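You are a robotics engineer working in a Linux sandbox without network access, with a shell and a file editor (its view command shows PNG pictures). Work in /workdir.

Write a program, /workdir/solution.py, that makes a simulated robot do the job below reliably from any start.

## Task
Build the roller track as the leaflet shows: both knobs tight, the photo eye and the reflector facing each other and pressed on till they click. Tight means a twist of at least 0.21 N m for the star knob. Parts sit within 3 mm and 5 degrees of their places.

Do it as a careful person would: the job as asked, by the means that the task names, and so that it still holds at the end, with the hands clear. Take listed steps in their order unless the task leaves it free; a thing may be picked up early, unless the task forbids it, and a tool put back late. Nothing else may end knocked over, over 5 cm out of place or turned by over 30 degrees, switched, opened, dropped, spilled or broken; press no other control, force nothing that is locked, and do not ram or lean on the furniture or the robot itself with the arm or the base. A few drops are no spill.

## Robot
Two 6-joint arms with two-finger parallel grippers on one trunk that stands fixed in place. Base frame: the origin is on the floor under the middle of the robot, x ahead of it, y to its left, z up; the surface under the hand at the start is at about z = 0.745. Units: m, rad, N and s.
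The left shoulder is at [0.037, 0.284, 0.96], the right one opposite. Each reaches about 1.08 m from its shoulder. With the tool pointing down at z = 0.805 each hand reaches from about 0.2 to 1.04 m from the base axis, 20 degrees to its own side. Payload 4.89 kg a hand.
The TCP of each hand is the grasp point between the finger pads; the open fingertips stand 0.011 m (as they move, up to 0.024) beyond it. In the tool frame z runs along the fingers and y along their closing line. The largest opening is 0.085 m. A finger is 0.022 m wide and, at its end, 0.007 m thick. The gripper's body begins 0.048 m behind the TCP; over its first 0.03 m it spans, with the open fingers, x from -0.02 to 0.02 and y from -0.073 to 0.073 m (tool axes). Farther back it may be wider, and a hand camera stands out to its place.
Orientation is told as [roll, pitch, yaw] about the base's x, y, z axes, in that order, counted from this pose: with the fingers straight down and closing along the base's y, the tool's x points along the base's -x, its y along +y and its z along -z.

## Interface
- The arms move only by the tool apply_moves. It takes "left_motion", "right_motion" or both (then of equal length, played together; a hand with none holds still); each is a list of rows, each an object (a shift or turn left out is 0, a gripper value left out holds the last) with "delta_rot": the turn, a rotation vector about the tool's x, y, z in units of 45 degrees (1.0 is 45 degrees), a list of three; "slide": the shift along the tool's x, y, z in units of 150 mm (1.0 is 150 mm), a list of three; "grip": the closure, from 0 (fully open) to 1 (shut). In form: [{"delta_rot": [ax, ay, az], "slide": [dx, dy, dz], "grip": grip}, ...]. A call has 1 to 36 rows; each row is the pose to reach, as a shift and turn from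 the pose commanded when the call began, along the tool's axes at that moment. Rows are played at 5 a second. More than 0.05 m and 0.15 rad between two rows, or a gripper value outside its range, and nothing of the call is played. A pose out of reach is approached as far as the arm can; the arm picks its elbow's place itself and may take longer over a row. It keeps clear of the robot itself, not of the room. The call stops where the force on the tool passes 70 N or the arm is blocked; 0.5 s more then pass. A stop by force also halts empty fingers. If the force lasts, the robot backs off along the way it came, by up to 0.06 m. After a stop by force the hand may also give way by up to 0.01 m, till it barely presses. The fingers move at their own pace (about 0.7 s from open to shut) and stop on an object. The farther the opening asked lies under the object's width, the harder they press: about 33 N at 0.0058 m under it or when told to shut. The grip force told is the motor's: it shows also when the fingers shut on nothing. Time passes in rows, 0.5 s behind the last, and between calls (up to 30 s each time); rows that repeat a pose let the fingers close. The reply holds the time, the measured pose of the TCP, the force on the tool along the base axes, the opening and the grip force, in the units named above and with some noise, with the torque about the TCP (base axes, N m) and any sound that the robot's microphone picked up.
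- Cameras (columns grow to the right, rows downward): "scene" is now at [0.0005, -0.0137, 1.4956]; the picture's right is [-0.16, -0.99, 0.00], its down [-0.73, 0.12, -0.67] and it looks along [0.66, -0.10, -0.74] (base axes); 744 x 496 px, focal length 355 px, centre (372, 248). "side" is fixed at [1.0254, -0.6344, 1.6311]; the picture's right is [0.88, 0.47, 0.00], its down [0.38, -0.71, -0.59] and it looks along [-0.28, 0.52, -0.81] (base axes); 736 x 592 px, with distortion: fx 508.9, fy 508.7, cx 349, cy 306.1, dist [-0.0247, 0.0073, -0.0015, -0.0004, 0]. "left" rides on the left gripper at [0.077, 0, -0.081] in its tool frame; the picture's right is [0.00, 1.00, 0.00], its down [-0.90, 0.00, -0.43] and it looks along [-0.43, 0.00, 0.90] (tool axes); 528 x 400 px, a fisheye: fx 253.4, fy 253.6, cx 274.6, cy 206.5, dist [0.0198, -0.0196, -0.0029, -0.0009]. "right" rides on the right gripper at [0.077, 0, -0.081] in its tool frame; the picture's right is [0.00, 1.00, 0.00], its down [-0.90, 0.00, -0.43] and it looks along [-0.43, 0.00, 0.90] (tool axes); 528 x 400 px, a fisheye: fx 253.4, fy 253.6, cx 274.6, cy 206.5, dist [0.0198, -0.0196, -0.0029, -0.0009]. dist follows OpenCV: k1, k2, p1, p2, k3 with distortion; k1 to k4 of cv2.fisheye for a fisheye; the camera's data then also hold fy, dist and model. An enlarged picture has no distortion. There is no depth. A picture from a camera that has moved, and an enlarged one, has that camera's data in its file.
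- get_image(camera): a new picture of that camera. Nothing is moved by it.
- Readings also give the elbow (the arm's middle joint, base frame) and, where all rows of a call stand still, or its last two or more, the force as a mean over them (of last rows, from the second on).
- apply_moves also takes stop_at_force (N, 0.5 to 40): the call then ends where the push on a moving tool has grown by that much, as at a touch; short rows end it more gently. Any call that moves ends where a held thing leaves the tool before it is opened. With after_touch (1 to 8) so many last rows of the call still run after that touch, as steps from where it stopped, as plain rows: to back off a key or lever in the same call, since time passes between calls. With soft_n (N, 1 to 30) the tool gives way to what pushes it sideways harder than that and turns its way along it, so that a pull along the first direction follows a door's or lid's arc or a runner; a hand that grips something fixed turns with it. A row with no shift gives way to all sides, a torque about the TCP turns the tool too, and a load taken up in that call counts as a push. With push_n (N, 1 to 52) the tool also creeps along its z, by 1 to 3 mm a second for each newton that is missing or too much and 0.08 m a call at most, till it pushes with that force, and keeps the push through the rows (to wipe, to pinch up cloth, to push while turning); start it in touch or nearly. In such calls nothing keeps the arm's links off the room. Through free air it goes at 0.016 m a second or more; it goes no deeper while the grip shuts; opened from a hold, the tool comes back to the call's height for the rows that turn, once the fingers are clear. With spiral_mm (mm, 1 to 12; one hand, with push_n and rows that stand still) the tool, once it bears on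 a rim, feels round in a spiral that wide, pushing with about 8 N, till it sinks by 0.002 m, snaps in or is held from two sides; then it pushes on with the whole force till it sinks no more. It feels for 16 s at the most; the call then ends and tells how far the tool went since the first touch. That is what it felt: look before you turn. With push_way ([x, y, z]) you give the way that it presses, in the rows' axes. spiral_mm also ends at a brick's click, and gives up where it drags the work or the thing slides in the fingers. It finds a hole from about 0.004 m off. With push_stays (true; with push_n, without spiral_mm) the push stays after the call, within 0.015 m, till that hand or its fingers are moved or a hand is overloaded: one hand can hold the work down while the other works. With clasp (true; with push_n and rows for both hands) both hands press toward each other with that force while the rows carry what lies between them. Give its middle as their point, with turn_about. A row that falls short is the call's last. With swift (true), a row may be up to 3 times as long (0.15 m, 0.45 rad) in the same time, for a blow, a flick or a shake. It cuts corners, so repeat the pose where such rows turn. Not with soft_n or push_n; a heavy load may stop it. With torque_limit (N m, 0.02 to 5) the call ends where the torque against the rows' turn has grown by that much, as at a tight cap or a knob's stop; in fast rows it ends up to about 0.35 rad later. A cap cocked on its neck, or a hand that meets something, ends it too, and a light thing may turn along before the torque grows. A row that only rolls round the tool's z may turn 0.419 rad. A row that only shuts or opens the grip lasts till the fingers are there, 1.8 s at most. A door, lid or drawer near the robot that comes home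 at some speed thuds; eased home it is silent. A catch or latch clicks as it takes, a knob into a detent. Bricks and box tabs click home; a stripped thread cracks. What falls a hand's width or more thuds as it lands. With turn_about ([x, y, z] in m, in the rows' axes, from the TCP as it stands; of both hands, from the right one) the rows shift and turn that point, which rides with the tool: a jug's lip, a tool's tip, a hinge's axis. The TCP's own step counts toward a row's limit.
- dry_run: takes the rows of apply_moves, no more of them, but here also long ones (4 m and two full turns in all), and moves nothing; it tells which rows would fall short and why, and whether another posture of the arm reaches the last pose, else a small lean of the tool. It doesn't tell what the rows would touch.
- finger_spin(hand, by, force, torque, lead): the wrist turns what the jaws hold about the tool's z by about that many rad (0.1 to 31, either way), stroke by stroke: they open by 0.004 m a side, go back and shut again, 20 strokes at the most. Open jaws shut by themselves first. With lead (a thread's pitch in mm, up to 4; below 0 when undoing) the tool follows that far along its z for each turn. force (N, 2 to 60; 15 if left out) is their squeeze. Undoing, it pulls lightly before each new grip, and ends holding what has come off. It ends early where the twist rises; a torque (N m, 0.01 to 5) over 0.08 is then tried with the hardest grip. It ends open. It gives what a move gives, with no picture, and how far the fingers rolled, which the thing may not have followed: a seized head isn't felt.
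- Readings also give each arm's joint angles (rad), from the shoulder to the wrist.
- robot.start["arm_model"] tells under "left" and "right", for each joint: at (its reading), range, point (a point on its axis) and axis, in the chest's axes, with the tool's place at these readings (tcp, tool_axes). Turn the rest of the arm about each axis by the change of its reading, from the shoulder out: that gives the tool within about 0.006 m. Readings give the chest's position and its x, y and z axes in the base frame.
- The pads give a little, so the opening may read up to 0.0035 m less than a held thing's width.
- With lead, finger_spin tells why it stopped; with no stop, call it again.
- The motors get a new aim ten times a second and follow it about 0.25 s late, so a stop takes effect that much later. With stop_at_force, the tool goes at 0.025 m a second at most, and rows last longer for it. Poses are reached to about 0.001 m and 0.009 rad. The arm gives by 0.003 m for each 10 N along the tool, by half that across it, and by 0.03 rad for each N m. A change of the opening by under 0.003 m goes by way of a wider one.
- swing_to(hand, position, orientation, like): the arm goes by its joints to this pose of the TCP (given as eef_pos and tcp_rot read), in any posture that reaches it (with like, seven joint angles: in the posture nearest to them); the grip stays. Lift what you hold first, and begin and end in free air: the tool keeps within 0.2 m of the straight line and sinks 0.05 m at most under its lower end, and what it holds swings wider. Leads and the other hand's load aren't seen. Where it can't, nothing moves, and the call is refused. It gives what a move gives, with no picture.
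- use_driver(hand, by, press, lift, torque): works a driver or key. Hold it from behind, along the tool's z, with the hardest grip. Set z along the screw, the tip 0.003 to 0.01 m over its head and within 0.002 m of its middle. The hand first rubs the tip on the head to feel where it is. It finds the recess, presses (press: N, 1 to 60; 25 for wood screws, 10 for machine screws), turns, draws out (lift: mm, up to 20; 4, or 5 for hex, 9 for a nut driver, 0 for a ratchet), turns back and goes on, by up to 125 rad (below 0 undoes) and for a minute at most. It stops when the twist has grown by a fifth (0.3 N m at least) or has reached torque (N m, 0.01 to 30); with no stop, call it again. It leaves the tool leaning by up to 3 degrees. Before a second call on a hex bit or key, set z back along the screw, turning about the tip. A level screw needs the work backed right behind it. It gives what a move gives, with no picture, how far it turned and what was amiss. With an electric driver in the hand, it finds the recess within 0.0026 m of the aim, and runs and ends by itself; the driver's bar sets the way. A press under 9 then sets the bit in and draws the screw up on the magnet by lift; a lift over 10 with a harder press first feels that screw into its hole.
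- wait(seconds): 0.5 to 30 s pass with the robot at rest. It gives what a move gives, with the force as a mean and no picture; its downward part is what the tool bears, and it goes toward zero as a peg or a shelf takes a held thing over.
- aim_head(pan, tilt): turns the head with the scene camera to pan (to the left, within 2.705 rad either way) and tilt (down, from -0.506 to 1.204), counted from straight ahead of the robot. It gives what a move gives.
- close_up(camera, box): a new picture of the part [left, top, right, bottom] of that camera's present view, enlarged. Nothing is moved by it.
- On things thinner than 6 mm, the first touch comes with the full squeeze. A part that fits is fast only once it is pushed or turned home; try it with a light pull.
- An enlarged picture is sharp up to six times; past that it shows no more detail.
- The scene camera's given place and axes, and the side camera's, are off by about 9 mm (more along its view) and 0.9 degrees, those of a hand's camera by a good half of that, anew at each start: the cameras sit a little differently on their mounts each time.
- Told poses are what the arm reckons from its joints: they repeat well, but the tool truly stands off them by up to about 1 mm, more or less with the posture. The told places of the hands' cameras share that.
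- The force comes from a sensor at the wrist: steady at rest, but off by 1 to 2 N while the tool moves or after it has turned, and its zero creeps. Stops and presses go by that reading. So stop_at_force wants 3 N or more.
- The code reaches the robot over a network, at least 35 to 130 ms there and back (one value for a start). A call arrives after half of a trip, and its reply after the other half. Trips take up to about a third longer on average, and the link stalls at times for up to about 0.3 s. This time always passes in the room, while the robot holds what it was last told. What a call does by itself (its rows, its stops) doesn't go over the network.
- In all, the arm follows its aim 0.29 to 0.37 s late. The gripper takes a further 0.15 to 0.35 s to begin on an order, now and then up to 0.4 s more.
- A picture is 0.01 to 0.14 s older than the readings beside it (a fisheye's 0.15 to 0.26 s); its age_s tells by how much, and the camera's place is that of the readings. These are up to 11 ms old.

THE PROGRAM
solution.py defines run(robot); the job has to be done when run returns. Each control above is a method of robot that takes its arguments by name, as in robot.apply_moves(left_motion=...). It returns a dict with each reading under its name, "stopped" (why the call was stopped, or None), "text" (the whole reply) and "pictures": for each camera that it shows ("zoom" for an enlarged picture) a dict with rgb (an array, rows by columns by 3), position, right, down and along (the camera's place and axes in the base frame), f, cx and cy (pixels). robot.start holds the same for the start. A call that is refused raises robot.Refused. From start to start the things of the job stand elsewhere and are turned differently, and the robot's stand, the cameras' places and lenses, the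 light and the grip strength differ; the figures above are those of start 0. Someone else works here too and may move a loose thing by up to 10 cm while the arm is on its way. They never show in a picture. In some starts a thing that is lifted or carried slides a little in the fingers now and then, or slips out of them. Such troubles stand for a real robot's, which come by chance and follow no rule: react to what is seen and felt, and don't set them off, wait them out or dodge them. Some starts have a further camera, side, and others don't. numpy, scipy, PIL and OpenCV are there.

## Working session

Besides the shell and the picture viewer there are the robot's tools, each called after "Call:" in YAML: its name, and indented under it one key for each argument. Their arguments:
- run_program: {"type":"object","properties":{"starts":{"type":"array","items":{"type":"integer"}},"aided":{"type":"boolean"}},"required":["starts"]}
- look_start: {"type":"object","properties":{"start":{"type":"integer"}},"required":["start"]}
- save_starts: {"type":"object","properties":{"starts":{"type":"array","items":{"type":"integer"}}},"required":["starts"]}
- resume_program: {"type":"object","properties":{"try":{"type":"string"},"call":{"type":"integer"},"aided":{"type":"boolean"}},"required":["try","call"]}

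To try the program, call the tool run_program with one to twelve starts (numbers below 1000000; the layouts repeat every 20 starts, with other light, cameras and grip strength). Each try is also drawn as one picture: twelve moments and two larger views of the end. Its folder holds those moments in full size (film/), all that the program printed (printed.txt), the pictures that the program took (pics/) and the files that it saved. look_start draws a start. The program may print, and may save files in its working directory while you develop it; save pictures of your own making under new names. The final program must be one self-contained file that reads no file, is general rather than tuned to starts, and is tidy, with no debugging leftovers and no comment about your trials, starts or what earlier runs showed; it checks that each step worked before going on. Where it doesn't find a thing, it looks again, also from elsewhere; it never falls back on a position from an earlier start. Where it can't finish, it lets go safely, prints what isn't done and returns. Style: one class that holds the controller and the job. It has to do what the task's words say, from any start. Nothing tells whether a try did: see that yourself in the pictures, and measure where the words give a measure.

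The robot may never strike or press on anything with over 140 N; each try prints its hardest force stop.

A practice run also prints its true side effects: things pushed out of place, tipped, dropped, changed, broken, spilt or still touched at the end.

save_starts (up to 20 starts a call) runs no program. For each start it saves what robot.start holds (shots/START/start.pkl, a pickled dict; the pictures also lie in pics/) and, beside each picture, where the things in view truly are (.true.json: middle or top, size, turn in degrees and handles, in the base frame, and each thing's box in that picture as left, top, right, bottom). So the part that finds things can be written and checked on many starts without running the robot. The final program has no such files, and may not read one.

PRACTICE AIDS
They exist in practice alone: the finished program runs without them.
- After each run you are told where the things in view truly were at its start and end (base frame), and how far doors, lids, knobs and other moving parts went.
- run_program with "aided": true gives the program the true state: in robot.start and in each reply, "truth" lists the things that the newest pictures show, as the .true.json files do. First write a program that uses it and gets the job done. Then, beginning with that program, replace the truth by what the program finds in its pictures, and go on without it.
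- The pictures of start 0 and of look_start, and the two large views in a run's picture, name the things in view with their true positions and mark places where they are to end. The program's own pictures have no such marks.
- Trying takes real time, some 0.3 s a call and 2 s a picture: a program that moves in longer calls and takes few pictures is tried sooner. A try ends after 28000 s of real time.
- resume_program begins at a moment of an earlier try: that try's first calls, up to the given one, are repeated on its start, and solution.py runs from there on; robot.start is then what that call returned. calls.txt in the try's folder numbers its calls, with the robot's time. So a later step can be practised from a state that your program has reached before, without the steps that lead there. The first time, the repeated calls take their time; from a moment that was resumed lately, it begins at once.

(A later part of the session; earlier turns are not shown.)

```bash
cd /workdir && cat src/10_head.py src/20_geometry.py
```

```text
"""Builds the roller track: side frames, rollers, end stop, guide rails, knobs, photo eye, reflector.

Everything is found with the hand cameras. Each part has a model of convex solids that is fitted to the
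pictures: on the table before it is gripped, in the fingers before it is set down, and in its place after.
Poses are 4 x 4 matrices; a part's origin is the middle of its underside, or of a roller's axis.
"""
import re
from collections import Counter
from itertools import combinations, product
from types import SimpleNamespace as Record

import cv2
import numpy as np
from scipy import ndimage
from scipy.optimize import least_squares
from scipy.spatial import ConvexHull
from scipy.spatial.transform import Rotation

MM = 0.001
TABLE = 0.745
SIDE = {"left": 1, "right": -1}
ARM_BASE = (0.06, 0.42, 0.96)
DOWN = np.diag([-1.0, 1.0, -1.0, 1.0])
CAMERA_PLACE, CAMERA_TILT = (0.077, 0.0, -0.081), 0.4445
FAR_BOX, LONG_BOX = [125, 2, 425, 260], [215, 2, 335, 365]
NEAR_BOX, CLOSE_BOX = [215, 70, 335, 350], [190, 115, 360, 295]
LOOK_DISTANCE = 0.42

# The bed's frame has x along the flow arrow; sizes in mm.
POST_X, POST_Y = 128, 46
NOTCHES = (-105, -63, -21, 21, 63, 105)
BARS = ("frame", "rail")
BED_TOP, FRAME_TOP, RAIL_TOP, STUD_TOP, POST_TOP = 18, 52, 70, 77.2, 86

# The choices for gripping each part (mm, in its frame): the ways across it (turn in degrees, width, and where the
# middle of that width lies on x), the fingertips' heights, and the shifts toward the camera's side.
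# A rail is held off its middle, so that the camera sees its hole.
GRIPS = {"frame": ([(0, 16, 0)], (14, 20, 25), (0, -7, 7)),
         "rail": ([(0, 16, 0)], (5.5, 8), (42, 30, 54)),
         "roller": ([(0, 24, 0)], (-8, -5, -3), (0, -8, 8, -16, 16, -24, 24, -32, 32)),
         "stop": ([(0, 20, 0)], (30, 35), (0, -8, 8, -16, 16)),
         "knob": ([(turn, 32, 0) for turn in range(0, 180, 30)], (4.5,), (0,)),
         "eye": ([(0, 22, 0), (90, 27, 2.5)], (10, 15), (0,)),
         "reflector": ([(0, 22, 0), (90, 25, 1.5)], (10, 15), (0,))}
# The choices for how much wider than the part the fingers open (mm, with a cost), and for the tool's lean (rad).
SPARES, LEANS, RELAY_COST = ((14, 0), (8, 0.15), (5, 0.35)), ((0,), (-0.44, -0.22, 0.22, 0.44)), 1.5
KNOB_TWIST, KNOB_PITCH = 0.3, 1.0
# How high over its seat a part is held while the camera looks, where it first meets the track, and below which
# height the track guides it (mm).
SEATS = {"frame": (82, 68, 54), "rail": (48, 34, 20), "roller": (32, 14, 3), "stop": (48, 34, 3),
         "knob": (45, 7, 8.5), "eye": (55, 16, 12), "reflector": (55, 16, 12)}
# The shifts (x and y in mm, yaw in rad) with which a part that has caught feels for its way.
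NUDGES = ((0, 0, 0), (0, 1, 0), (0, -1, 0), (1, 0, 0), (-1, 0, 0), (0, 0, 0.008), (0, 0, -0.008),
          (2, 0, 0), (-2, 0, 0), (0, 2, 0), (0, -2, 0))
# A small part is tipped over by gripping it at one of these leans (rad) and setting it down at the other.
TIPPING = (-np.pi / 6, np.pi / 3)
# Where a long part passes from hand to hand, and how far the left hand then points to the right (rad).
MEETING, MEETING_YAW = (0.72, 0.0, 1.0), 0.54

# The map of the table: x and y limits and the side of a cell.
MAP_X, MAP_Y, CELL = (0.12, 1.16), (-0.8, 0.8), 0.002
# Where the left hand looks from (the right one opposite), and the shifts (x, y, yaw) for further looks.
SURVEY = ((0.5, 0.44), (0.82, 0.44), (0.77, 0.13), (0.5, 0.12))
SURVEY_SHIFTS = ((0, 0, 0), (-0.03, 0.05, -0.2), (-0.05, -0.03, 0.2))
# A leaflet's profile behind its lower edge (mm).
LEAFLET = ((0, 0), (150, 270), (200, 270), (200, 0))
# How each thing shows on the map: its colour, and its length, width and height (mm).
LOOKS = {"bed": ("track", 300, 130, 18), "cradle": ("grey", 112, 250, 8), "frame": ("light", 280, 16, 30),
         "rail": ("green", 280, 16, 16), "roller": ("blue", 72, 24, 15), "stop": ("yellow", 73, 18, 45),
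         "knob": ("black", 27, 27, 14), "eye": ("orange", 22, 22, 26), "reflector": ("light", 22, 22, 28)}
# The other colours that may be taken for a colour.
ALIKE = {"light": ("grey",), "black": ("dark", "grey"), "orange": ("yellow", "red"), "yellow": ("orange",)}


class RollerTrack:
    # ------------------------------------------------------------------ poses and solids

    @staticmethod
    def pose(shift=(0, 0, 0), turn=(0, 0, 0)):
        shift = np.asarray(shift, float)
        matrix = np.zeros(shift.shape[:-1] + (4, 4))
        matrix[..., :3, :3] = Rotation.from_rotvec(turn).as_matrix()
        matrix[..., :3, 3], matrix[..., 3, 3] = shift, 1
        return matrix

    def at(self, x=0, y=0, z=0, yaw=0):
        """A pose from a shift in mm and a turn about z."""
        return self.pose(np.array([x, y, z]) * MM, (0, 0, yaw))

    def level(self, pose):
        """A pose without its tilt."""
        return self.pose(pose[:3, 3], (0, 0, np.arctan2(pose[1, 0], pose[0, 0])))

    def resting(self, pose):
        """A pose set flat on the table."""
        return self.level(self.raised(pose, TABLE - pose[2, 3]))

    def lowest(self, kind, pose):
        """How high over the table a part's lowest point is."""
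        return self.carry(pose, self.shapes[kind].corners)[:, 2].min() - TABLE

    @staticmethod
    def carry(pose, points):
        return points @ np.swapaxes(pose[..., :3, :3], -1, -2) + pose[..., None, :3, 3]

    @staticmethod
    def apart(one, other):
        """The distance and the angle between two poses."""
        step = np.linalg.inv(one) @ other
        return np.linalg.norm(step[:3, 3]), Rotation.from_matrix(step[:3, :3]).magnitude()

    @staticmethod
    def solid(corners, colour=None):
        corners = np.array(corners, float) * MM
        planes = ConvexHull(corners).equations
        first = np.unique(planes.round(6) + 0.0, axis=0, return_index=True)[1]
        return Record(corners=corners, planes=planes[first], colour=colour)

    def block(self, x, y, z, colour=None):
        """A box; each side is given by its two limits, or by one number for plus and minus."""
        return self.solid(list(product(*[(-s, s) if np.isscalar(s) else s for s in (x, y, z)])), colour)

    def rod(self, axis, middle, rings, colour=None, sides=24):
        """A round solid along an axis, from its rings (place on the axis, radius)."""
        angles = np.linspace(0, 2 * np.pi, sides, endpoint=False)
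        circle = np.c_[np.cos(angles), np.sin(angles)] * 1.005
        return self.solid(np.vstack([np.insert(middle + radius * circle, axis, place, axis=1)
                                     for place, radius in rings]), colour)

    def shape(self, solids, marks=(), spacing=1.5):
        """A model: points along the solids' edges and the marks' outlines, and coloured points on the faces."""
        lines, skin, colours = [], [], []
        for solid in solids:
            on = np.abs(solid.corners @ solid.planes[:, :3].T + solid.planes[:, 3]) < 1e-7
            for i, j in combinations(range(len(solid.planes)), 2):
                ends = solid.corners[on[:, i] & on[:, j]]
                if len(ends) == 2:
                    lines.append((*ends, solid.planes[i, :3], solid.planes[j, :3]))
            for face, plane in zip(on.T, solid.planes) if solid.colour else ():
                corners = solid.corners[face]
                middle, area = corners.mean(0), np.prod(np.linalg.svd(corners - corners.mean(0))[1][:2])
                for k in range(int(np.clip(area / (3 * spacing * MM) ** 2, 1, 40))):
                    share = 0.9 * np.sqrt((k * 0.618 + 0.5) % 1)
                    skin.append([middle + share * (corners[k % len(corners)] - middle), plane[:3]])
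                    colours.append(solid.colour)
        for outline in marks:
            outline = np.array(outline, float) * MM
            up = np.array([0, 0, 1.0 if outline[0, 2] else -1.0])
            lines += [(start, end, up, up) for start, end in zip(outline, np.roll(outline, 1, axis=0))]
        edges = []
        for start, end, one, other in lines:
            length = np.linalg.norm(end - start)
            count = max(1, round(length / (spacing * MM)))
            edges += [[start + (end - start) * (k + 0.5) / count, (end - start) / length, one, other]
                      for k in range(count)]
        edges = np.array(edges)
        aside = (edges[:, 2] - edges[:, 3]) * 0.1 * MM
        flush = self.inside(solids, edges[:, 0] + aside) | self.inside(solids, edges[:, 0] - aside)
        flush &= np.abs(aside).any(axis=1)
        corners = np.vstack([solid.corners for solid in solids])
        return Record(solids=solids, edges=edges[~flush], skin=np.array(skin).reshape(-1, 2, 3),
                      colours=np.array(colours), corners=corners, middle=(corners.min(0) + corners.max(0)) / 2)

    def joined(self, parts):
        """One model from several (kind, pose)."""
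        def moved(rows, pose):
            return rows @ pose[:3, :3].T + np.eye(rows.shape[1], 1) * pose[:3, 3]

        parts = [(self.shapes[kind], pose) for kind, pose in parts]
        solids = [Record(corners=self.carry(pose, solid.corners), planes=solid.planes @ np.linalg.inv(pose),
                         colour=solid.colour) for shape, pose in parts for solid in shape.solids]
        return Record(solids=solids, middle=parts[0][0].middle,
                      edges=np.vstack([moved(shape.edges, pose) for shape, pose in parts]),
                      skin=np.vstack([moved(shape.skin, pose) for shape, pose in parts]),
                      colours=np.concatenate([shape.colours for shape, _ in parts]))

    @staticmethod
    def inside(solids, points):
        return np.any([(points @ s.planes[:, :3].T + s.planes[:, 3]).max(1) < -1e-6 for s in solids], axis=0)

    def make_shapes(self):
        def ring(x, y, z, radius):
            return [(x + radius * np.cos(a), y + radius * np.sin(a), z) for a in np.arange(16) * np.pi / 8]

        def tooth(low, high, chamfers):
            profile = [(low, 24), (high, 24), (low, 32.5), (high, 32.5),
                       (low + 1.5 * chamfers[0], 34), (high - 1.5 * chamfers[1], 34)]
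            profile = [p for k, p in enumerate(profile) if k not in (2, 3) or chamfers[k - 2]]
            return self.solid([(x, y, z) for x, z in profile for y in (-8, 8)], "light")

        posts = [self.rod(2, (-POST_X, y), ((BED_TOP, 2.85), (POST_TOP - 4.5, 2.85), (POST_TOP, 1.3)))
                 for y in (-POST_Y, POST_Y)]
        studs = [self.rod(2, (POST_X, y), ((BED_TOP, 2.9), (STUD_TOP - 1, 2.9), (STUD_TOP, 2.3)))
                 for y in (-POST_Y, POST_Y)]
        arrow = [(x, y, BED_TOP) for x, y in (
            (-23.5, 1.6), (52, 1.6), (52, 10.5), (70.5, 0), (52, -10.5), (52, -1.6), (-23.5, -1.6))]
        limits = [-140] + [n + s for n in NOTCHES for s in (-4.4, 4.4)] + [140]
        teeth = [tooth(limits[2 * k], limits[2 * k + 1], (k > 0, k < 6)) for k in range(7)]
        pegs = [self.block((x - 4, x + 4), (y - 2, y + 2), (14, 20))
                for x in (-50, 50) for y in np.add.outer(np.arange(-2, 3) * 52, (-7, 7)).ravel()]
        # A knob's brass ring alone tells which side is up, so it counts three times.
        brass = [ring(0, 0, z, 4.35) for z in (0, 16)] * 3
        return {
            "bed": self.shape([self.block(149.8, 64.8, (0, BED_TOP), "dark")] + posts + studs, [arrow], 3),
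            "frame": self.shape([self.block(140, 8, (0, 24), "light")] + teeth,
                                [ring(x, 0, z, 3.7) for x in (-POST_X, POST_X) for z in (0, 34)], 2.5),
            "rail": self.shape([self.block(140, 8, (0, 18), "green")],
                               [ring(x, 0, z, 3.7) for x in (-POST_X, POST_X) for z in (0, 18)], 2.5),
            "roller": self.shape([self.rod(0, (0, 0), ((-36, 12), (36, 12)), "blue"),
                                  self.rod(0, (0, 0), ((-52, 4), (52, 4)))]),
            "stop": self.shape([self.block(36.3, 8, (0, 52), "yellow"), self.block(52, 3.9, (24, 32)),
                                self.block(30, 10, (41, 51))]),
            "knob": self.shape([self.rod(2, (0, 0), ((4, 15.1), (16, 15.1)), "black"),
                                self.rod(2, (0, 0), ((0, 4.3), (4, 4.3)), sides=8)], brass, 1),
            "eye": self.shape([self.block(10.8, 10.8, (0, 30), "orange"), self.rod(0, (0, 17.3), ((11, 8.2), (16, 8.2)))],
                              [[(1.7, -4.2, 30), (9, 0, 30), (1.7, 4.2, 30)], ring(0, 0, 0, 3.7)], 1),
            "reflector": self.shape([self.block(10.9, 10.9, (0, 30), "light"),
                                     self.block((11, 14), 10, (1, 29), "red")], [ring(0, 0, 0, 3.7)], 1),
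            "cradle": self.shape([self.block(56, 125, (0, 4), "grey"), self.block((-54, -46), 125, (4, 14)),
                                  self.block((46, 54), 125, (4, 14))] + pegs, spacing=4),
        }

    @staticmethod
    def askew(kind, up):
        """By what angle a part is off standing, given which way is up in its own frame."""
        return np.arccos(np.clip({"roller": np.hypot(up[1], up[2]), "rail": abs(up[2])}.get(kind, up[2]), -1, 1))

    def lie(self, up):
        """The quarter turns that lay a frame's z nearest to a direction."""
        return max(self.quarters, key=lambda turn: turn[:3, 2] @ up + 1e-3 * np.trace(turn))

    def attitudes(self, kind, rough=False):
        """The quarter turns that give a part all its looks, or roughly all its outlines; a bar keeps its direction."""
        found = {}
        for turn in sorted(self.quarters, key=lambda turn: -np.trace(turn)):
            x, _, z = (abs(turn) if rough and kind != "frame" else turn)[:3, :3].T
            looks = {"roller": [abs(x)], "knob": [z], "rail": [abs(z)], "frame": [z], "stop": [abs(x), z]}
            if x[0] or kind not in BARS:
                found.setdefault(tuple(np.ravel(looks.get(kind, [x, z]))), turn)
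        return list(found.values())

    def turns(self, kind):
        """The turns about its z that leave a part looking the same."""
        count = {"knob": 6, "eye": 1, "reflector": 1}.get(kind, 2)
        return [self.at(yaw=2 * np.pi * k / count) for k in range(count)]

    @staticmethod
    def fingertip(opening):
        """How far the fingertips stand beyond the TCP."""
        return np.sqrt(0.057 ** 2 - (opening / 2 - 0.0056) ** 2) - 0.0328

    def gripper(self, opening):
        """The solids of a hand in its tool frame: body, wrist, camera, and each finger's pad, back and links."""
        gap, tip = opening / 2 / MM, self.fingertip(opening) / MM
        knuckle = 65 + gap / 5
        solids = [self.block(20, 44, (-78, -51)), self.rod(2, (0, 0), ((-240, 44), (-70, 44)), sides=8),
                  self.block((55, 100), 22, (-125, -62))]
        outlines = ((11, ((gap, tip), (gap + 7, tip), (gap + 7, tip - 37), (gap, tip - 37))),
                    (7.5, ((gap + 6, tip - 4), (gap + 10.5, tip - 4), (gap + 13, tip - 9), (gap + 13, tip - 40), (gap + 6, tip - 40))),
                    (19, ((gap - 0.5, tip - 41), (gap + 13, tip - 41), (20, -78), (5, -78))),
                    (14, ((gap + 10, tip - 36), (gap + 31, tip - 39), (knuckle, -62), (knuckle, -78), (30, -78))))
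        return solids + [self.solid([(x, side * y, z) for x in (-half, half) for y, z in outline])
                         for half, outline in outlines for side in (-1, 1)]

    def hand_points(self, opening):
        """Points all over a hand, in its tool frame."""
        key, share = round(opening, 3), np.linspace(0, 1, 5)[:, None]
        if key not in self.hands:
            points = [one + share * (other - one) for solid in self.gripper(key)
                      for one, other in combinations(solid.corners, 2)]
            self.hands[key] = np.unique(np.vstack(points).round(4), axis=0)
        return self.hands[key]

    def clearance(self, points, obstacles, limit=0.02):
        """How far each set of points stays from the obstacles (solids, pose) as it comes down from above."""
        gaps = np.full(points.shape[:-1], limit)
        for solids, pose in obstacles:
            corners = self.carry(pose, np.vstack([solid.corners for solid in solids]))
            near = np.all((points > corners.min(0) - (limit, limit, 1)) & (points < corners.max(0) + limit), axis=-1)
            for solid in solids if near.any() else ():
                planes = solid.planes @ np.linalg.inv(pose)
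                planes = planes[planes[:, 2] > -0.2]
                gaps[near] = np.minimum(gaps[near], (points[near] @ planes[:, :3].T + planes[:, 3]).max(1))
        return gaps.min(-1, initial=limit)
```

```bash
cd /workdir && cat src/30_arm.py src/40_vision.py
```

```text
    # ------------------------------------------------------------------ arms

    def __init__(self, robot):
        self.robot, self.reading = robot, robot.start
        self.aim = {hand: self.tool(hand) for hand in SIDE}
        self.told_mount = self.pose(CAMERA_PLACE, (0, -CAMERA_TILT, 0)) @ self.at(yaw=np.pi / 2)
        self.mount = {hand: self.told_mount for hand in SIDE}
        self.table_tint = {hand: np.array([-0.22, 0.11]) for hand in SIDE}
        self.shapes, self.hands = self.make_shapes(), {}
        self.grid = np.dstack(np.meshgrid(np.arange(*MAP_X, CELL), np.arange(*MAP_Y, CELL)))
        self.quarters = self.pose(np.zeros((24, 3)), Rotation.create_group("O").as_rotvec()).round()
        self.steps, self.holds = self.make_steps(), dict.fromkeys(SIDE)
        self.hand = self.table = self.bed = self.attempt = self.trail = None
        self.room, self.foreign, self.clutter, self.loose, self.failures, self.sounds = [], [], [], [], [], []
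        self.surveys = 0

    @property
    def held(self):
        return self.holds.get(self.hand)

    def tool(self, hand):
        pose = self.pose(self.reading[hand + "_eef_pos"])
        pose[:3, :3] = Rotation.from_euler("xyz", self.reading[hand + "_tcp_rot"]).as_matrix()
        return pose @ DOWN

    def down(self, x, y, z, yaw):
        return self.pose((x, y, z), (0, 0, yaw)) @ DOWN

    def raised(self, pose, height):
        return self.pose((0, 0, height)) @ pose

    @staticmethod
    def posture(hand, pose):
        """The arm's stretch, the turn of its shoulder and the roll of its wrist for a tool pose."""
        wrist = pose[:3, 3] - 0.242 * pose[:3, 2] - np.multiply(ARM_BASE, (1, SIDE[hand], 1))
        turn = np.arctan2(wrist[1], wrist[0]) + SIDE[hand] * np.arcsin(min(1, 0.134 / np.hypot(*wrist[:2])))
        across = np.array([-np.sin(turn), np.cos(turn), 0])
        out = np.cross(pose[:3, 2], across)
        out /= np.linalg.norm(out)
        link = wrist - 0.1 * out
        return np.linalg.norm(link - across * (link @ across)), turn, np.arctan2(-out @ pose[:3, 1], -out @ pose[:3, 0])

    def reaches(self, hand, pose):
        stretch, _, roll = self.posture(hand, pose)
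        from_other = np.hypot(pose[0, 3] - ARM_BASE[0], pose[1, 3] + ARM_BASE[1] * SIDE[hand])
        return 0.17 < stretch < 0.808 and abs(roll) < 2.9 and from_other > 0.36

    def play(self, way, opening=None, **options):
        """Takes the working hand through a list of poses; tells whether that ran without a stop."""
        hand = self.hand
        for first in range(0, len(way), 36):
            part = np.array(way[first:first + 36])
            rows = [{"slide": (step[:3, 3] / 0.15).tolist(),
                     "delta_rot": (Rotation.from_matrix(step[:3, :3]).as_rotvec() / (np.pi / 4)).tolist()}
                    for step in np.linalg.inv(self.aim[hand]) @ part]
            for row in rows if opening is not None else ():
                row["grip"] = float(np.clip(1 - opening / 0.085, 0, 1))
            self.reading = self.robot.apply_moves(**{hand + "_motion": rows}, **options)
            start, self.aim[hand], tool = self.aim[hand], part[-1], self.tool(hand)
            self.sounds += re.findall("snap|click|pop", str(self.reading.get("heard")))
            distance, angle = self.apart(part[-1], tool)
            stopped = self.reading["stopped"] or distance > 0.02 or angle > 0.08
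            if stopped:
                run = part[-1, :3, 3] - start[:3, 3]
                share = (tool[:3, 3] - start[:3, 3]) @ run / (run @ run + 1e-12)
                self.aim[hand] = self.pose(run * share) @ start if "as much as was asked" in self.reading["text"] else tool
            if self.held:
                self.trail = tool[:2, 3]
            if self.held and self.reading[hand + "_opening"] < self.held.width - 7 * MM:
                self.holds[hand] = None
                raise RuntimeError("it slipped out of the fingers")
            if stopped:
                return False
        return True

    def line(self, start, goal, step=0.04):
        """Poses from one to the other that start and end gently, bend round the arm's base and spare the wrist."""
        turn = sum(self.posture(self.hand, goal)[1:]) - sum(self.posture(self.hand, start)[1:])
        rest = Rotation.from_matrix((self.at(yaw=-turn) @ goal)[:3, :3] @ start[:3, :3].T).as_rotvec()
        base = complex(ARM_BASE[0], ARM_BASE[1] * SIDE[self.hand])
        ends = [complex(*pose[:2, 3]) - base for pose in (start, goal)]
        length = np.linalg.norm(goal[:3, 3] - start[:3, 3])
        count = int(np.pi / 2 * max(length / step, (abs(turn) + np.linalg.norm(rest)) / 0.14) * 1.05) + 1
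        way = []
        for share in (1 - np.cos(np.arange(1, count + 1) * np.pi / count)) / 2:
            spot = base + (abs(ends[0]) + share * (abs(ends[1]) - abs(ends[0]))) * np.exp(
                1j * (np.angle(ends[0]) + share * np.angle(ends[1] / ends[0])))
            way.append(self.at(yaw=turn * share) @ self.pose(turn=rest * share) @ start)
            way[-1][:3, 3] = spot.real, spot.imag, start[2, 3] + share * (goal[2, 3] - start[2, 3])
        return way

    def move(self, *goals, opening=None):
        """Moves through free air by way of the given poses, and makes sure that the hand has arrived."""
        hand, way = self.hand, [self.aim[self.hand]]
        for goal in goals:
            way += self.line(way[-1], goal)
        for _ in range(3):
            if not self.play(way[1:] + way[-1:] * 2, opening):
                break
            miss = self.tool(hand)[:3, 3] - goal[:3, 3]
            twist = Rotation.from_matrix(self.tool(hand)[:3, :3] @ goal[:3, :3].T).as_rotvec()
            miss, twist = miss - miss.clip(-0.6 * MM, 0.6 * MM), twist - twist.clip(-0.006, 0.006)
            self.aim[hand] = self.pose(turn=twist) @ goal
            self.aim[hand][:3, 3] = goal[:3, 3] + miss
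            if np.linalg.norm(miss) < 0.7 * MM and np.linalg.norm(twist) < 0.004:
                return
            way = [self.aim[hand]] + self.line(self.aim[hand], goal)
        if self.reading["stopped"] or self.apart(self.tool(hand), goal)[0] > 3 * MM:
            raise RuntimeError("a move fell short")

    def obstacles(self, without=()):
        things = [thing for thing in self.loose if all(thing is not other for other in without)]
        found = self.room + self.clutter + [(self.shapes[thing.kind].solids, thing.pose) for thing in things]
        return found if self.bed is None else found + [(self.track().solids, self.bed)]

    def track(self):
        return self.joined([("bed", np.eye(4))] + [(step.kind, step.place) for step in self.steps if step.done])

    def travel(self, goal, opening=None):
        """Goes up, across above everything in the way, and down to a pose."""
        points = self.hand_points(opening or self.reading[self.hand + "_opening"])[::3]
        if self.held:
            points = np.vstack([points, self.carry(self.held.pose, self.shapes[self.held.kind].edges[::2, 0])])
        start = self.aim[self.hand]
        ends, obstacles = [start, goal], self.obstacles()
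        for height in np.arange(min(start[2, 3], goal[2, 3]), 1.2, 0.015):
            lifted = [self.raised(pose, max(0, height - pose[2, 3])) for pose in (start, goal)]
            ends = [new if self.reaches(self.hand, new) else old for new, old in zip(lifted, ends)]
            if height > max(start[2, 3], goal[2, 3]) - 0.015:
                swept = self.carry(np.array(ends + self.line(*ends, step=0.015)), points)
                if swept[..., 2].min() > TABLE + 0.02 and self.clearance(swept, obstacles).min() > 0.011:
                    break
        self.move(*ends, goal, opening=opening)

    def feel(self, goal, force, step):
        """Goes straight to a pose in short steps; tells whether it got there without a touch of that force."""
        start = self.aim[self.hand]
        count = int(np.linalg.norm(goal[:3, 3] - start[:3, 3]) / step) + 1
        way = [self.pose((start[:3, 3] - goal[:3, 3]) * (1 - k / count)) @ goal for k in range(1, count + 1)]
        return self.play(way + way[-1:], stop_at_force=force)

    def grip(self, opening):
        self.play([self.aim[self.hand]] * 5, opening)

    def park(self):
        if self.hand:
            self.travel(self.down(0.4, 0.78 * SIDE[self.hand], 1.15, 0.6 * SIDE[self.hand]))
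        self.hand = None

    def use(self, hand):
        """Makes a hand the working one; the other waits aside."""
        if hand != self.hand:
            self.park()
            self.hand = hand

    # ------------------------------------------------------------------ pictures

    def look(self, box):
        return self.make_view(self.hand, self.robot.close_up(camera=self.hand, box=box)["pictures"]["zoom"])

    def make_view(self, hand, picture):
        axes = Rotation.from_matrix(np.array([picture["right"], picture["down"], picture["along"]]).T).as_matrix()
        tool = self.pose(self.reading[hand + "_eef_pos"])
        tool[:3, :3] = axes @ self.told_mount[:3, :3].T
        rgb = np.asarray(picture["rgb"], np.float32)
        return Record(hand=hand, tool=tool, f=picture["f"], centre=np.array([picture["cx"], picture["cy"]]) - 0.5,
                      size=np.array(rgb.shape[1::-1]), tone=cv2.GaussianBlur(rgb, (0, 0), 0.7), ridges={},
                      colours=self.colour_maps(hand, rgb), fingers=self.gripper(self.reading[hand + "_opening"]))

    def colour_maps(self, hand, rgb):
        """How well each pixel suits each colour, judged against the table's own tint and brightness."""
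        def ramp(value, low, high):
            return np.clip((value - low) / (high - low), 0, 1).astype(np.float32)

        logs = np.log(cv2.GaussianBlur(rgb, (0, 0), 0.9) + 6)
        tint, level = logs[..., (0, 2)] - logs[..., 1:2], logs.mean(-1)
        table, sample = self.table_tint[hand], tint[::3, ::3][level[::3, ::3] > 4]
        for reach in (0.1, 0.08, 0.06, 0.05):
            near = np.linalg.norm(sample - table, axis=1) < reach
            if near.sum() > 1500:
                table = sample[near].mean(0)
        self.table_tint[hand] = 0.7 * self.table_tint[hand] + 0.3 * table
        red, blue = np.moveaxis(tint - table - (0.19, -0.12), -1, 0)
        strength, hue = np.hypot(red, blue), np.degrees(np.arctan2(blue, red))

        def coloured(middle, width, least):
            off = np.abs((hue - middle + 180) % 360 - 180)
            return ramp(off, width + 5, width - 5) * ramp(strength, 0.75 * least, 1.25 * least)

        maps = {"blue": coloured(132, 22, 0.45), "green": coloured(210, 28, 0.4), "yellow": coloured(275, 16, 0.6),
                "orange": coloured(307, 16, 0.55), "red": coloured(355, 28, 0.4)}
        maps["table"] = coloured(150, 35, 0.125) * (1 - maps["blue"])
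        weight = cv2.resize(maps["table"] * (level > 3.8), None, fx=0.125, fy=0.125, interpolation=cv2.INTER_AREA)
        small = cv2.resize(level * maps["table"] * (level > 3.8), weight.shape[::-1], interpolation=cv2.INTER_AREA)
        usual = (small.sum() + 4.9) / (weight.sum() + 1)
        around = (cv2.GaussianBlur(small, (0, 0), 2.5) + 0.02 * usual) / (cv2.GaussianBlur(weight, (0, 0), 2.5) + 0.02)
        level -= cv2.resize(around.astype(np.float32), level.shape[::-1])
        maps["grey"] = ramp(strength, 0.17, 0.09)
        maps["light"] = maps["grey"] * ramp(level, -0.25, -0.05)
        maps["dark"] = maps["grey"] * ramp(level, -0.05, -0.25)
        maps["black"] = ramp(strength, 0.3, 0.2) * ramp(level, -0.5, -0.8)
        maps["track"] = np.max([maps[colour] for colour in ("dark", "blue", "green", "yellow")], axis=0)
        maps["table"] *= ramp(level, -1.3, -0.9)
        return maps

    def camera(self, view):
        return view.tool @ self.mount[view.hand]

    def project(self, view, points, camera=None):
        seen = self.carry(np.linalg.inv(self.camera(view) if camera is None else camera), points)
        return seen[..., :2] / np.maximum(seen[..., 2:], 0.01) * view.f + view.centre

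    def in_sight(self, view, points, blockers=()):
        """Which points are in the picture and hidden by neither the hand nor the blockers (solids, pose)."""
        pixels = self.project(view, points)
        free = np.all((pixels > 4) & (pixels < view.size - 5), axis=1)
        for solids, pose in [(view.fingers, view.tool), *blockers]:
            back = np.linalg.inv(pose)
            eye, ends = (back @ self.camera(view))[:3, 3], self.carry(back, points)
            for solid in solids:
                outside = solid.planes[:, :3] @ eye + solid.planes[:, 3] + 0.05 * MM
                if outside.max() > 0:
                    rate = (ends - eye) @ solid.planes[:, :3].T + 1e-12
                    enter = np.where(rate < 0, -outside / rate, 0).max(1)
                    free &= enter > np.where(rate > 0, -outside / rate, 1).min(1).clip(max=1)
        return free

    def features(self, views, shape, pose, blockers):
        """For each view that shows enough of a model: the edge points and the upward skin points in sight."""
        blockers, sights = [(shape.solids, pose), *blockers], []
        bend = np.einsum("nj,nj->n", shape.edges[:, 2], shape.edges[:, 3])
        for view in views:
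            eye = (np.linalg.inv(pose) @ self.camera(view))[:3, 3]
            facing = np.einsum("nkj,nj->nk", shape.edges[:, 2:], eye - shape.edges[:, 0]) > 0
            edges = shape.edges[np.where((bend > 0.8) & (bend < 0.999), facing[:, 0] != facing[:, 1], facing.any(1))]
            edges = edges[self.in_sight(view, self.carry(pose, edges[:, 0]), blockers)]
            rays = eye - shape.skin[:, 0]
            shown = np.einsum("nj,nj->n", shape.skin[:, 1], rays) > 0.35 * np.linalg.norm(rays, axis=1)
            shown &= shape.skin[:, 1] @ pose[2, :3] > np.where(shape.colours == "light", 0.3, -0.3)
            shown &= self.in_sight(view, self.carry(pose, shape.skin[:, 0]), blockers)
            sights.append(Record(view=view, points=edges[:, 0], along=edges[:, 1], skin=shape.skin[shown, 0],
                                 colours=shape.colours[shown]))
        return [seen for seen in sights if len(seen.points) >= 12]

    def edge_normals(self, seen, pose):
        pixels = self.project(seen.view, self.carry(pose, seen.points))
        along = self.project(seen.view, self.carry(pose, seen.points + seen.along * 1e-4)) - pixels
        return pixels, along[:, ::-1] * (-1, 1) / (np.linalg.norm(along, axis=1, keepdims=True) + 1e-12)

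    def ridge_maps(self, view, blur):
        """For eight directions, how clearly an edge across it runs through each pixel, or within so many of it."""
        if blur and blur not in view.ridges:
            disc = cv2.getStructuringElement(cv2.MORPH_ELLIPSE, (2 * blur + 1,) * 2)
            view.ridges[blur] = np.array([cv2.GaussianBlur(cv2.dilate(ridge, disc), (0, 0), blur / 2 + 0.25)
                                          for ridge in self.ridge_maps(view, 0)])
        elif blur not in view.ridges:
            roots = np.sqrt(view.tone + 10)
            dx, dy = cv2.Sobel(roots, -1, 1, 0, scale=1 / 8), cv2.Sobel(roots, -1, 0, 1, scale=1 / 8)
            slopes = np.array([np.linalg.norm(dx * np.cos(angle) + dy * np.sin(angle), axis=2)
                               for angle in np.arange(8) * np.pi / 8])
            clear = np.maximum(slopes - np.roll(slopes, 4, axis=0) - 0.03, 0)
            view.ridges[0] = (255 * clear / (clear + 0.25)).astype(np.uint8)
        return view.ridges[blur]

    def match_edges(self, seen, pose, reach):
        """Where the picture shows an edge within reach (pixels) of each model edge point."""
        pixels, normals = self.edge_normals(seen, pose)
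        steps = np.arange(-reach - 1, reach + 1.1, 0.5)
        grid = (pixels[:, None] + steps[:, None] * normals[:, None]).astype(np.float32)
        profile = cv2.remap(seen.view.tone, grid[..., 0], grid[..., 1], cv2.INTER_CUBIC, borderMode=cv2.BORDER_REPLICATE)
        slope, steps = np.linalg.norm(profile[:, 2:] - profile[:, :-2], axis=2), steps[2:-2]
        left, middle, right = slope[:, :-2], slope[:, 1:-1], slope[:, 2:]
        merit = np.where((middle >= left) & (middle > right), middle * np.exp(-(steps / reach) ** 2), 0)
        best = np.arange(len(pixels)), merit.argmax(1)
        finer = 0.25 * (left[best] - right[best]) / np.minimum(left[best] - 2 * middle[best] + right[best], -1e-6)
        weight = np.where(merit[best] > 0, np.clip((middle[best] - 3) / 12, 0, 1), 0)
        return pixels + (steps[best[1]] + finer.clip(-0.25, 0.25))[:, None] * normals, normals, weight

    def rate(self, sights, pose, trials, blur):
        """How well each trial pose near a pose suits the pictures: its edges and its colours, both from 0 to 1."""
        def cells(view, points):
            pixels = np.rint(self.project(view, self.carry(trials, points))).astype(int)
            return pixels[..., 1].clip(0, view.size[1] - 1), pixels[..., 0].clip(0, view.size[0] - 1)

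        edges, shares = [], []
        stride = 1 + len(trials) * sum(len(seen.points) for seen in sights) // 400000
        for seen in sights:
            view, normals = seen.view, self.edge_normals(seen, pose)[1][::stride]
            direction = np.rint(np.arctan2(normals[:, 1], normals[:, 0]) * 8 / np.pi).astype(int) % 8
            edges.append(self.ridge_maps(view, int(blur))[(direction, *cells(view, seen.points[::stride]))])
            shares += [view.colours[colour][cells(view, seen.skin[seen.colours == colour])] for colour in set(seen.colours)]
        return np.hstack(edges).mean(1) / 255, np.hstack(shares).mean(1) if shares else np.zeros(len(trials))

    def fit(self, views, shape, guess, spread, blockers=(), axes=None):
        """The model's pose in some views, within a spread (three shifts in mm, three turns in degrees, along the
        base's or the given axes) of a guess, with how well its edges and colours suit; None if out of sight."""
        spread = np.r_[np.multiply(spread[:3], MM), np.radians(spread[3:])]
        frame = self.pose(self.carry(guess, shape.middle)[0])
        frame[:3, :3] = np.eye(3) if axes is None else axes[:3, :3]
        rest = np.linalg.inv(frame) @ guess

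        def moved(step):
            return frame @ self.pose(step[..., :3] * spread[:3], step[..., 3:] * spread[3:]) @ rest

        def pixels_near(sights, step, size):
            nearby = moved(step + size * np.eye(7, 6, -1))
            return np.hstack([self.project(seen.view, self.carry(nearby, seen.points)) for seen in sights])

        def refine(step):
            sights = self.features(views, shape, moved(step), blockers)
            if not sights:
                return None
            for reach in (3, 2, 2, 1.5):
                matches = [self.match_edges(seen, moved(step), reach) for seen in sights]
                found, normals, weight = map(np.concatenate, zip(*matches))
                for _ in range(3):
                    off = ((pixels_near(sights, step, 1e-3) - found) * normals).sum(-1)
                    slope = (off[1:] - off[0]) / 1e-3
                    trust = slope * weight / (1 + (off[0] * 2.4 / reach) ** 2) ** 2 * min(2, 400 / len(weight))
                    firmness = trust @ slope.T + 4 * np.eye(6)
                    step = step - np.linalg.solve(firmness, trust @ off[0] + 4 * step)
            pose = moved(step)
            (edge,), (colour,) = self.rate(sights, pose, pose[None], 0)
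            merit = np.mean(weight / (1 + (off[0] / 0.7) ** 2)) + 0.5 * edge + 0.2 * colour - 0.01 * step @ step
            return Record(pose=pose, edge=edge, colour=colour, merit=merit, sights=sights, count=len(weight),
                          step=step, firmness=firmness)

        random, steps, width = np.random.default_rng(0), np.zeros((1, 6)), np.ones(6)
        for _ in range(6):
            sights = self.features(views, shape, moved(steps[0]), blockers)
            if not sights:
                return None
            nearby = pixels_near(sights, steps[0], 1)
            sweep = np.linalg.norm(nearby[1:] - nearby[0], axis=-1).mean(1)
            trials = steps[random.integers(len(steps), size=1500)] + random.uniform(-1, 1, (1500, 6)) * width
            steps, blur = np.vstack([steps, trials]).clip(-1.2, 1.2), (sweep * width).max() / 7
            edge, colour = self.rate(sights, moved(steps[0]), moved(steps), blur)
            steps = steps[np.argsort(-(edge + 0.5 * colour - 0.01 * (steps ** 2).sum(1)))[:30]]
            width = np.minimum(width, 3.2 * blur / (sweep + 1e-9))
            if blur < 1:
                break
        distinct = [steps[0]]
        for step in steps[1:]:
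            if min(np.abs((step - other) * sweep).max() for other in distinct) > 2.5:
                distinct.append(step)
        best = self.best_of(map(refine, distinct[:3] + [np.zeros(6)]))
        if best is None:
            return None
        sizes, ways = np.linalg.eigh(best.firmness / np.outer(sweep + 1, sweep + 1))
        weakest = ways[:, np.argmax(np.abs(ways).T @ sweep / sizes ** 0.5)] / (sweep + 1)
        return self.best_of([best] + [refine(best.step + shift * weakest) for shift in (-7, 7)])

    @staticmethod
    def best_of(fits, colour_weight=0):
        return max(filter(None, fits), key=lambda fit: fit.merit + colour_weight * fit.colour, default=None)
```

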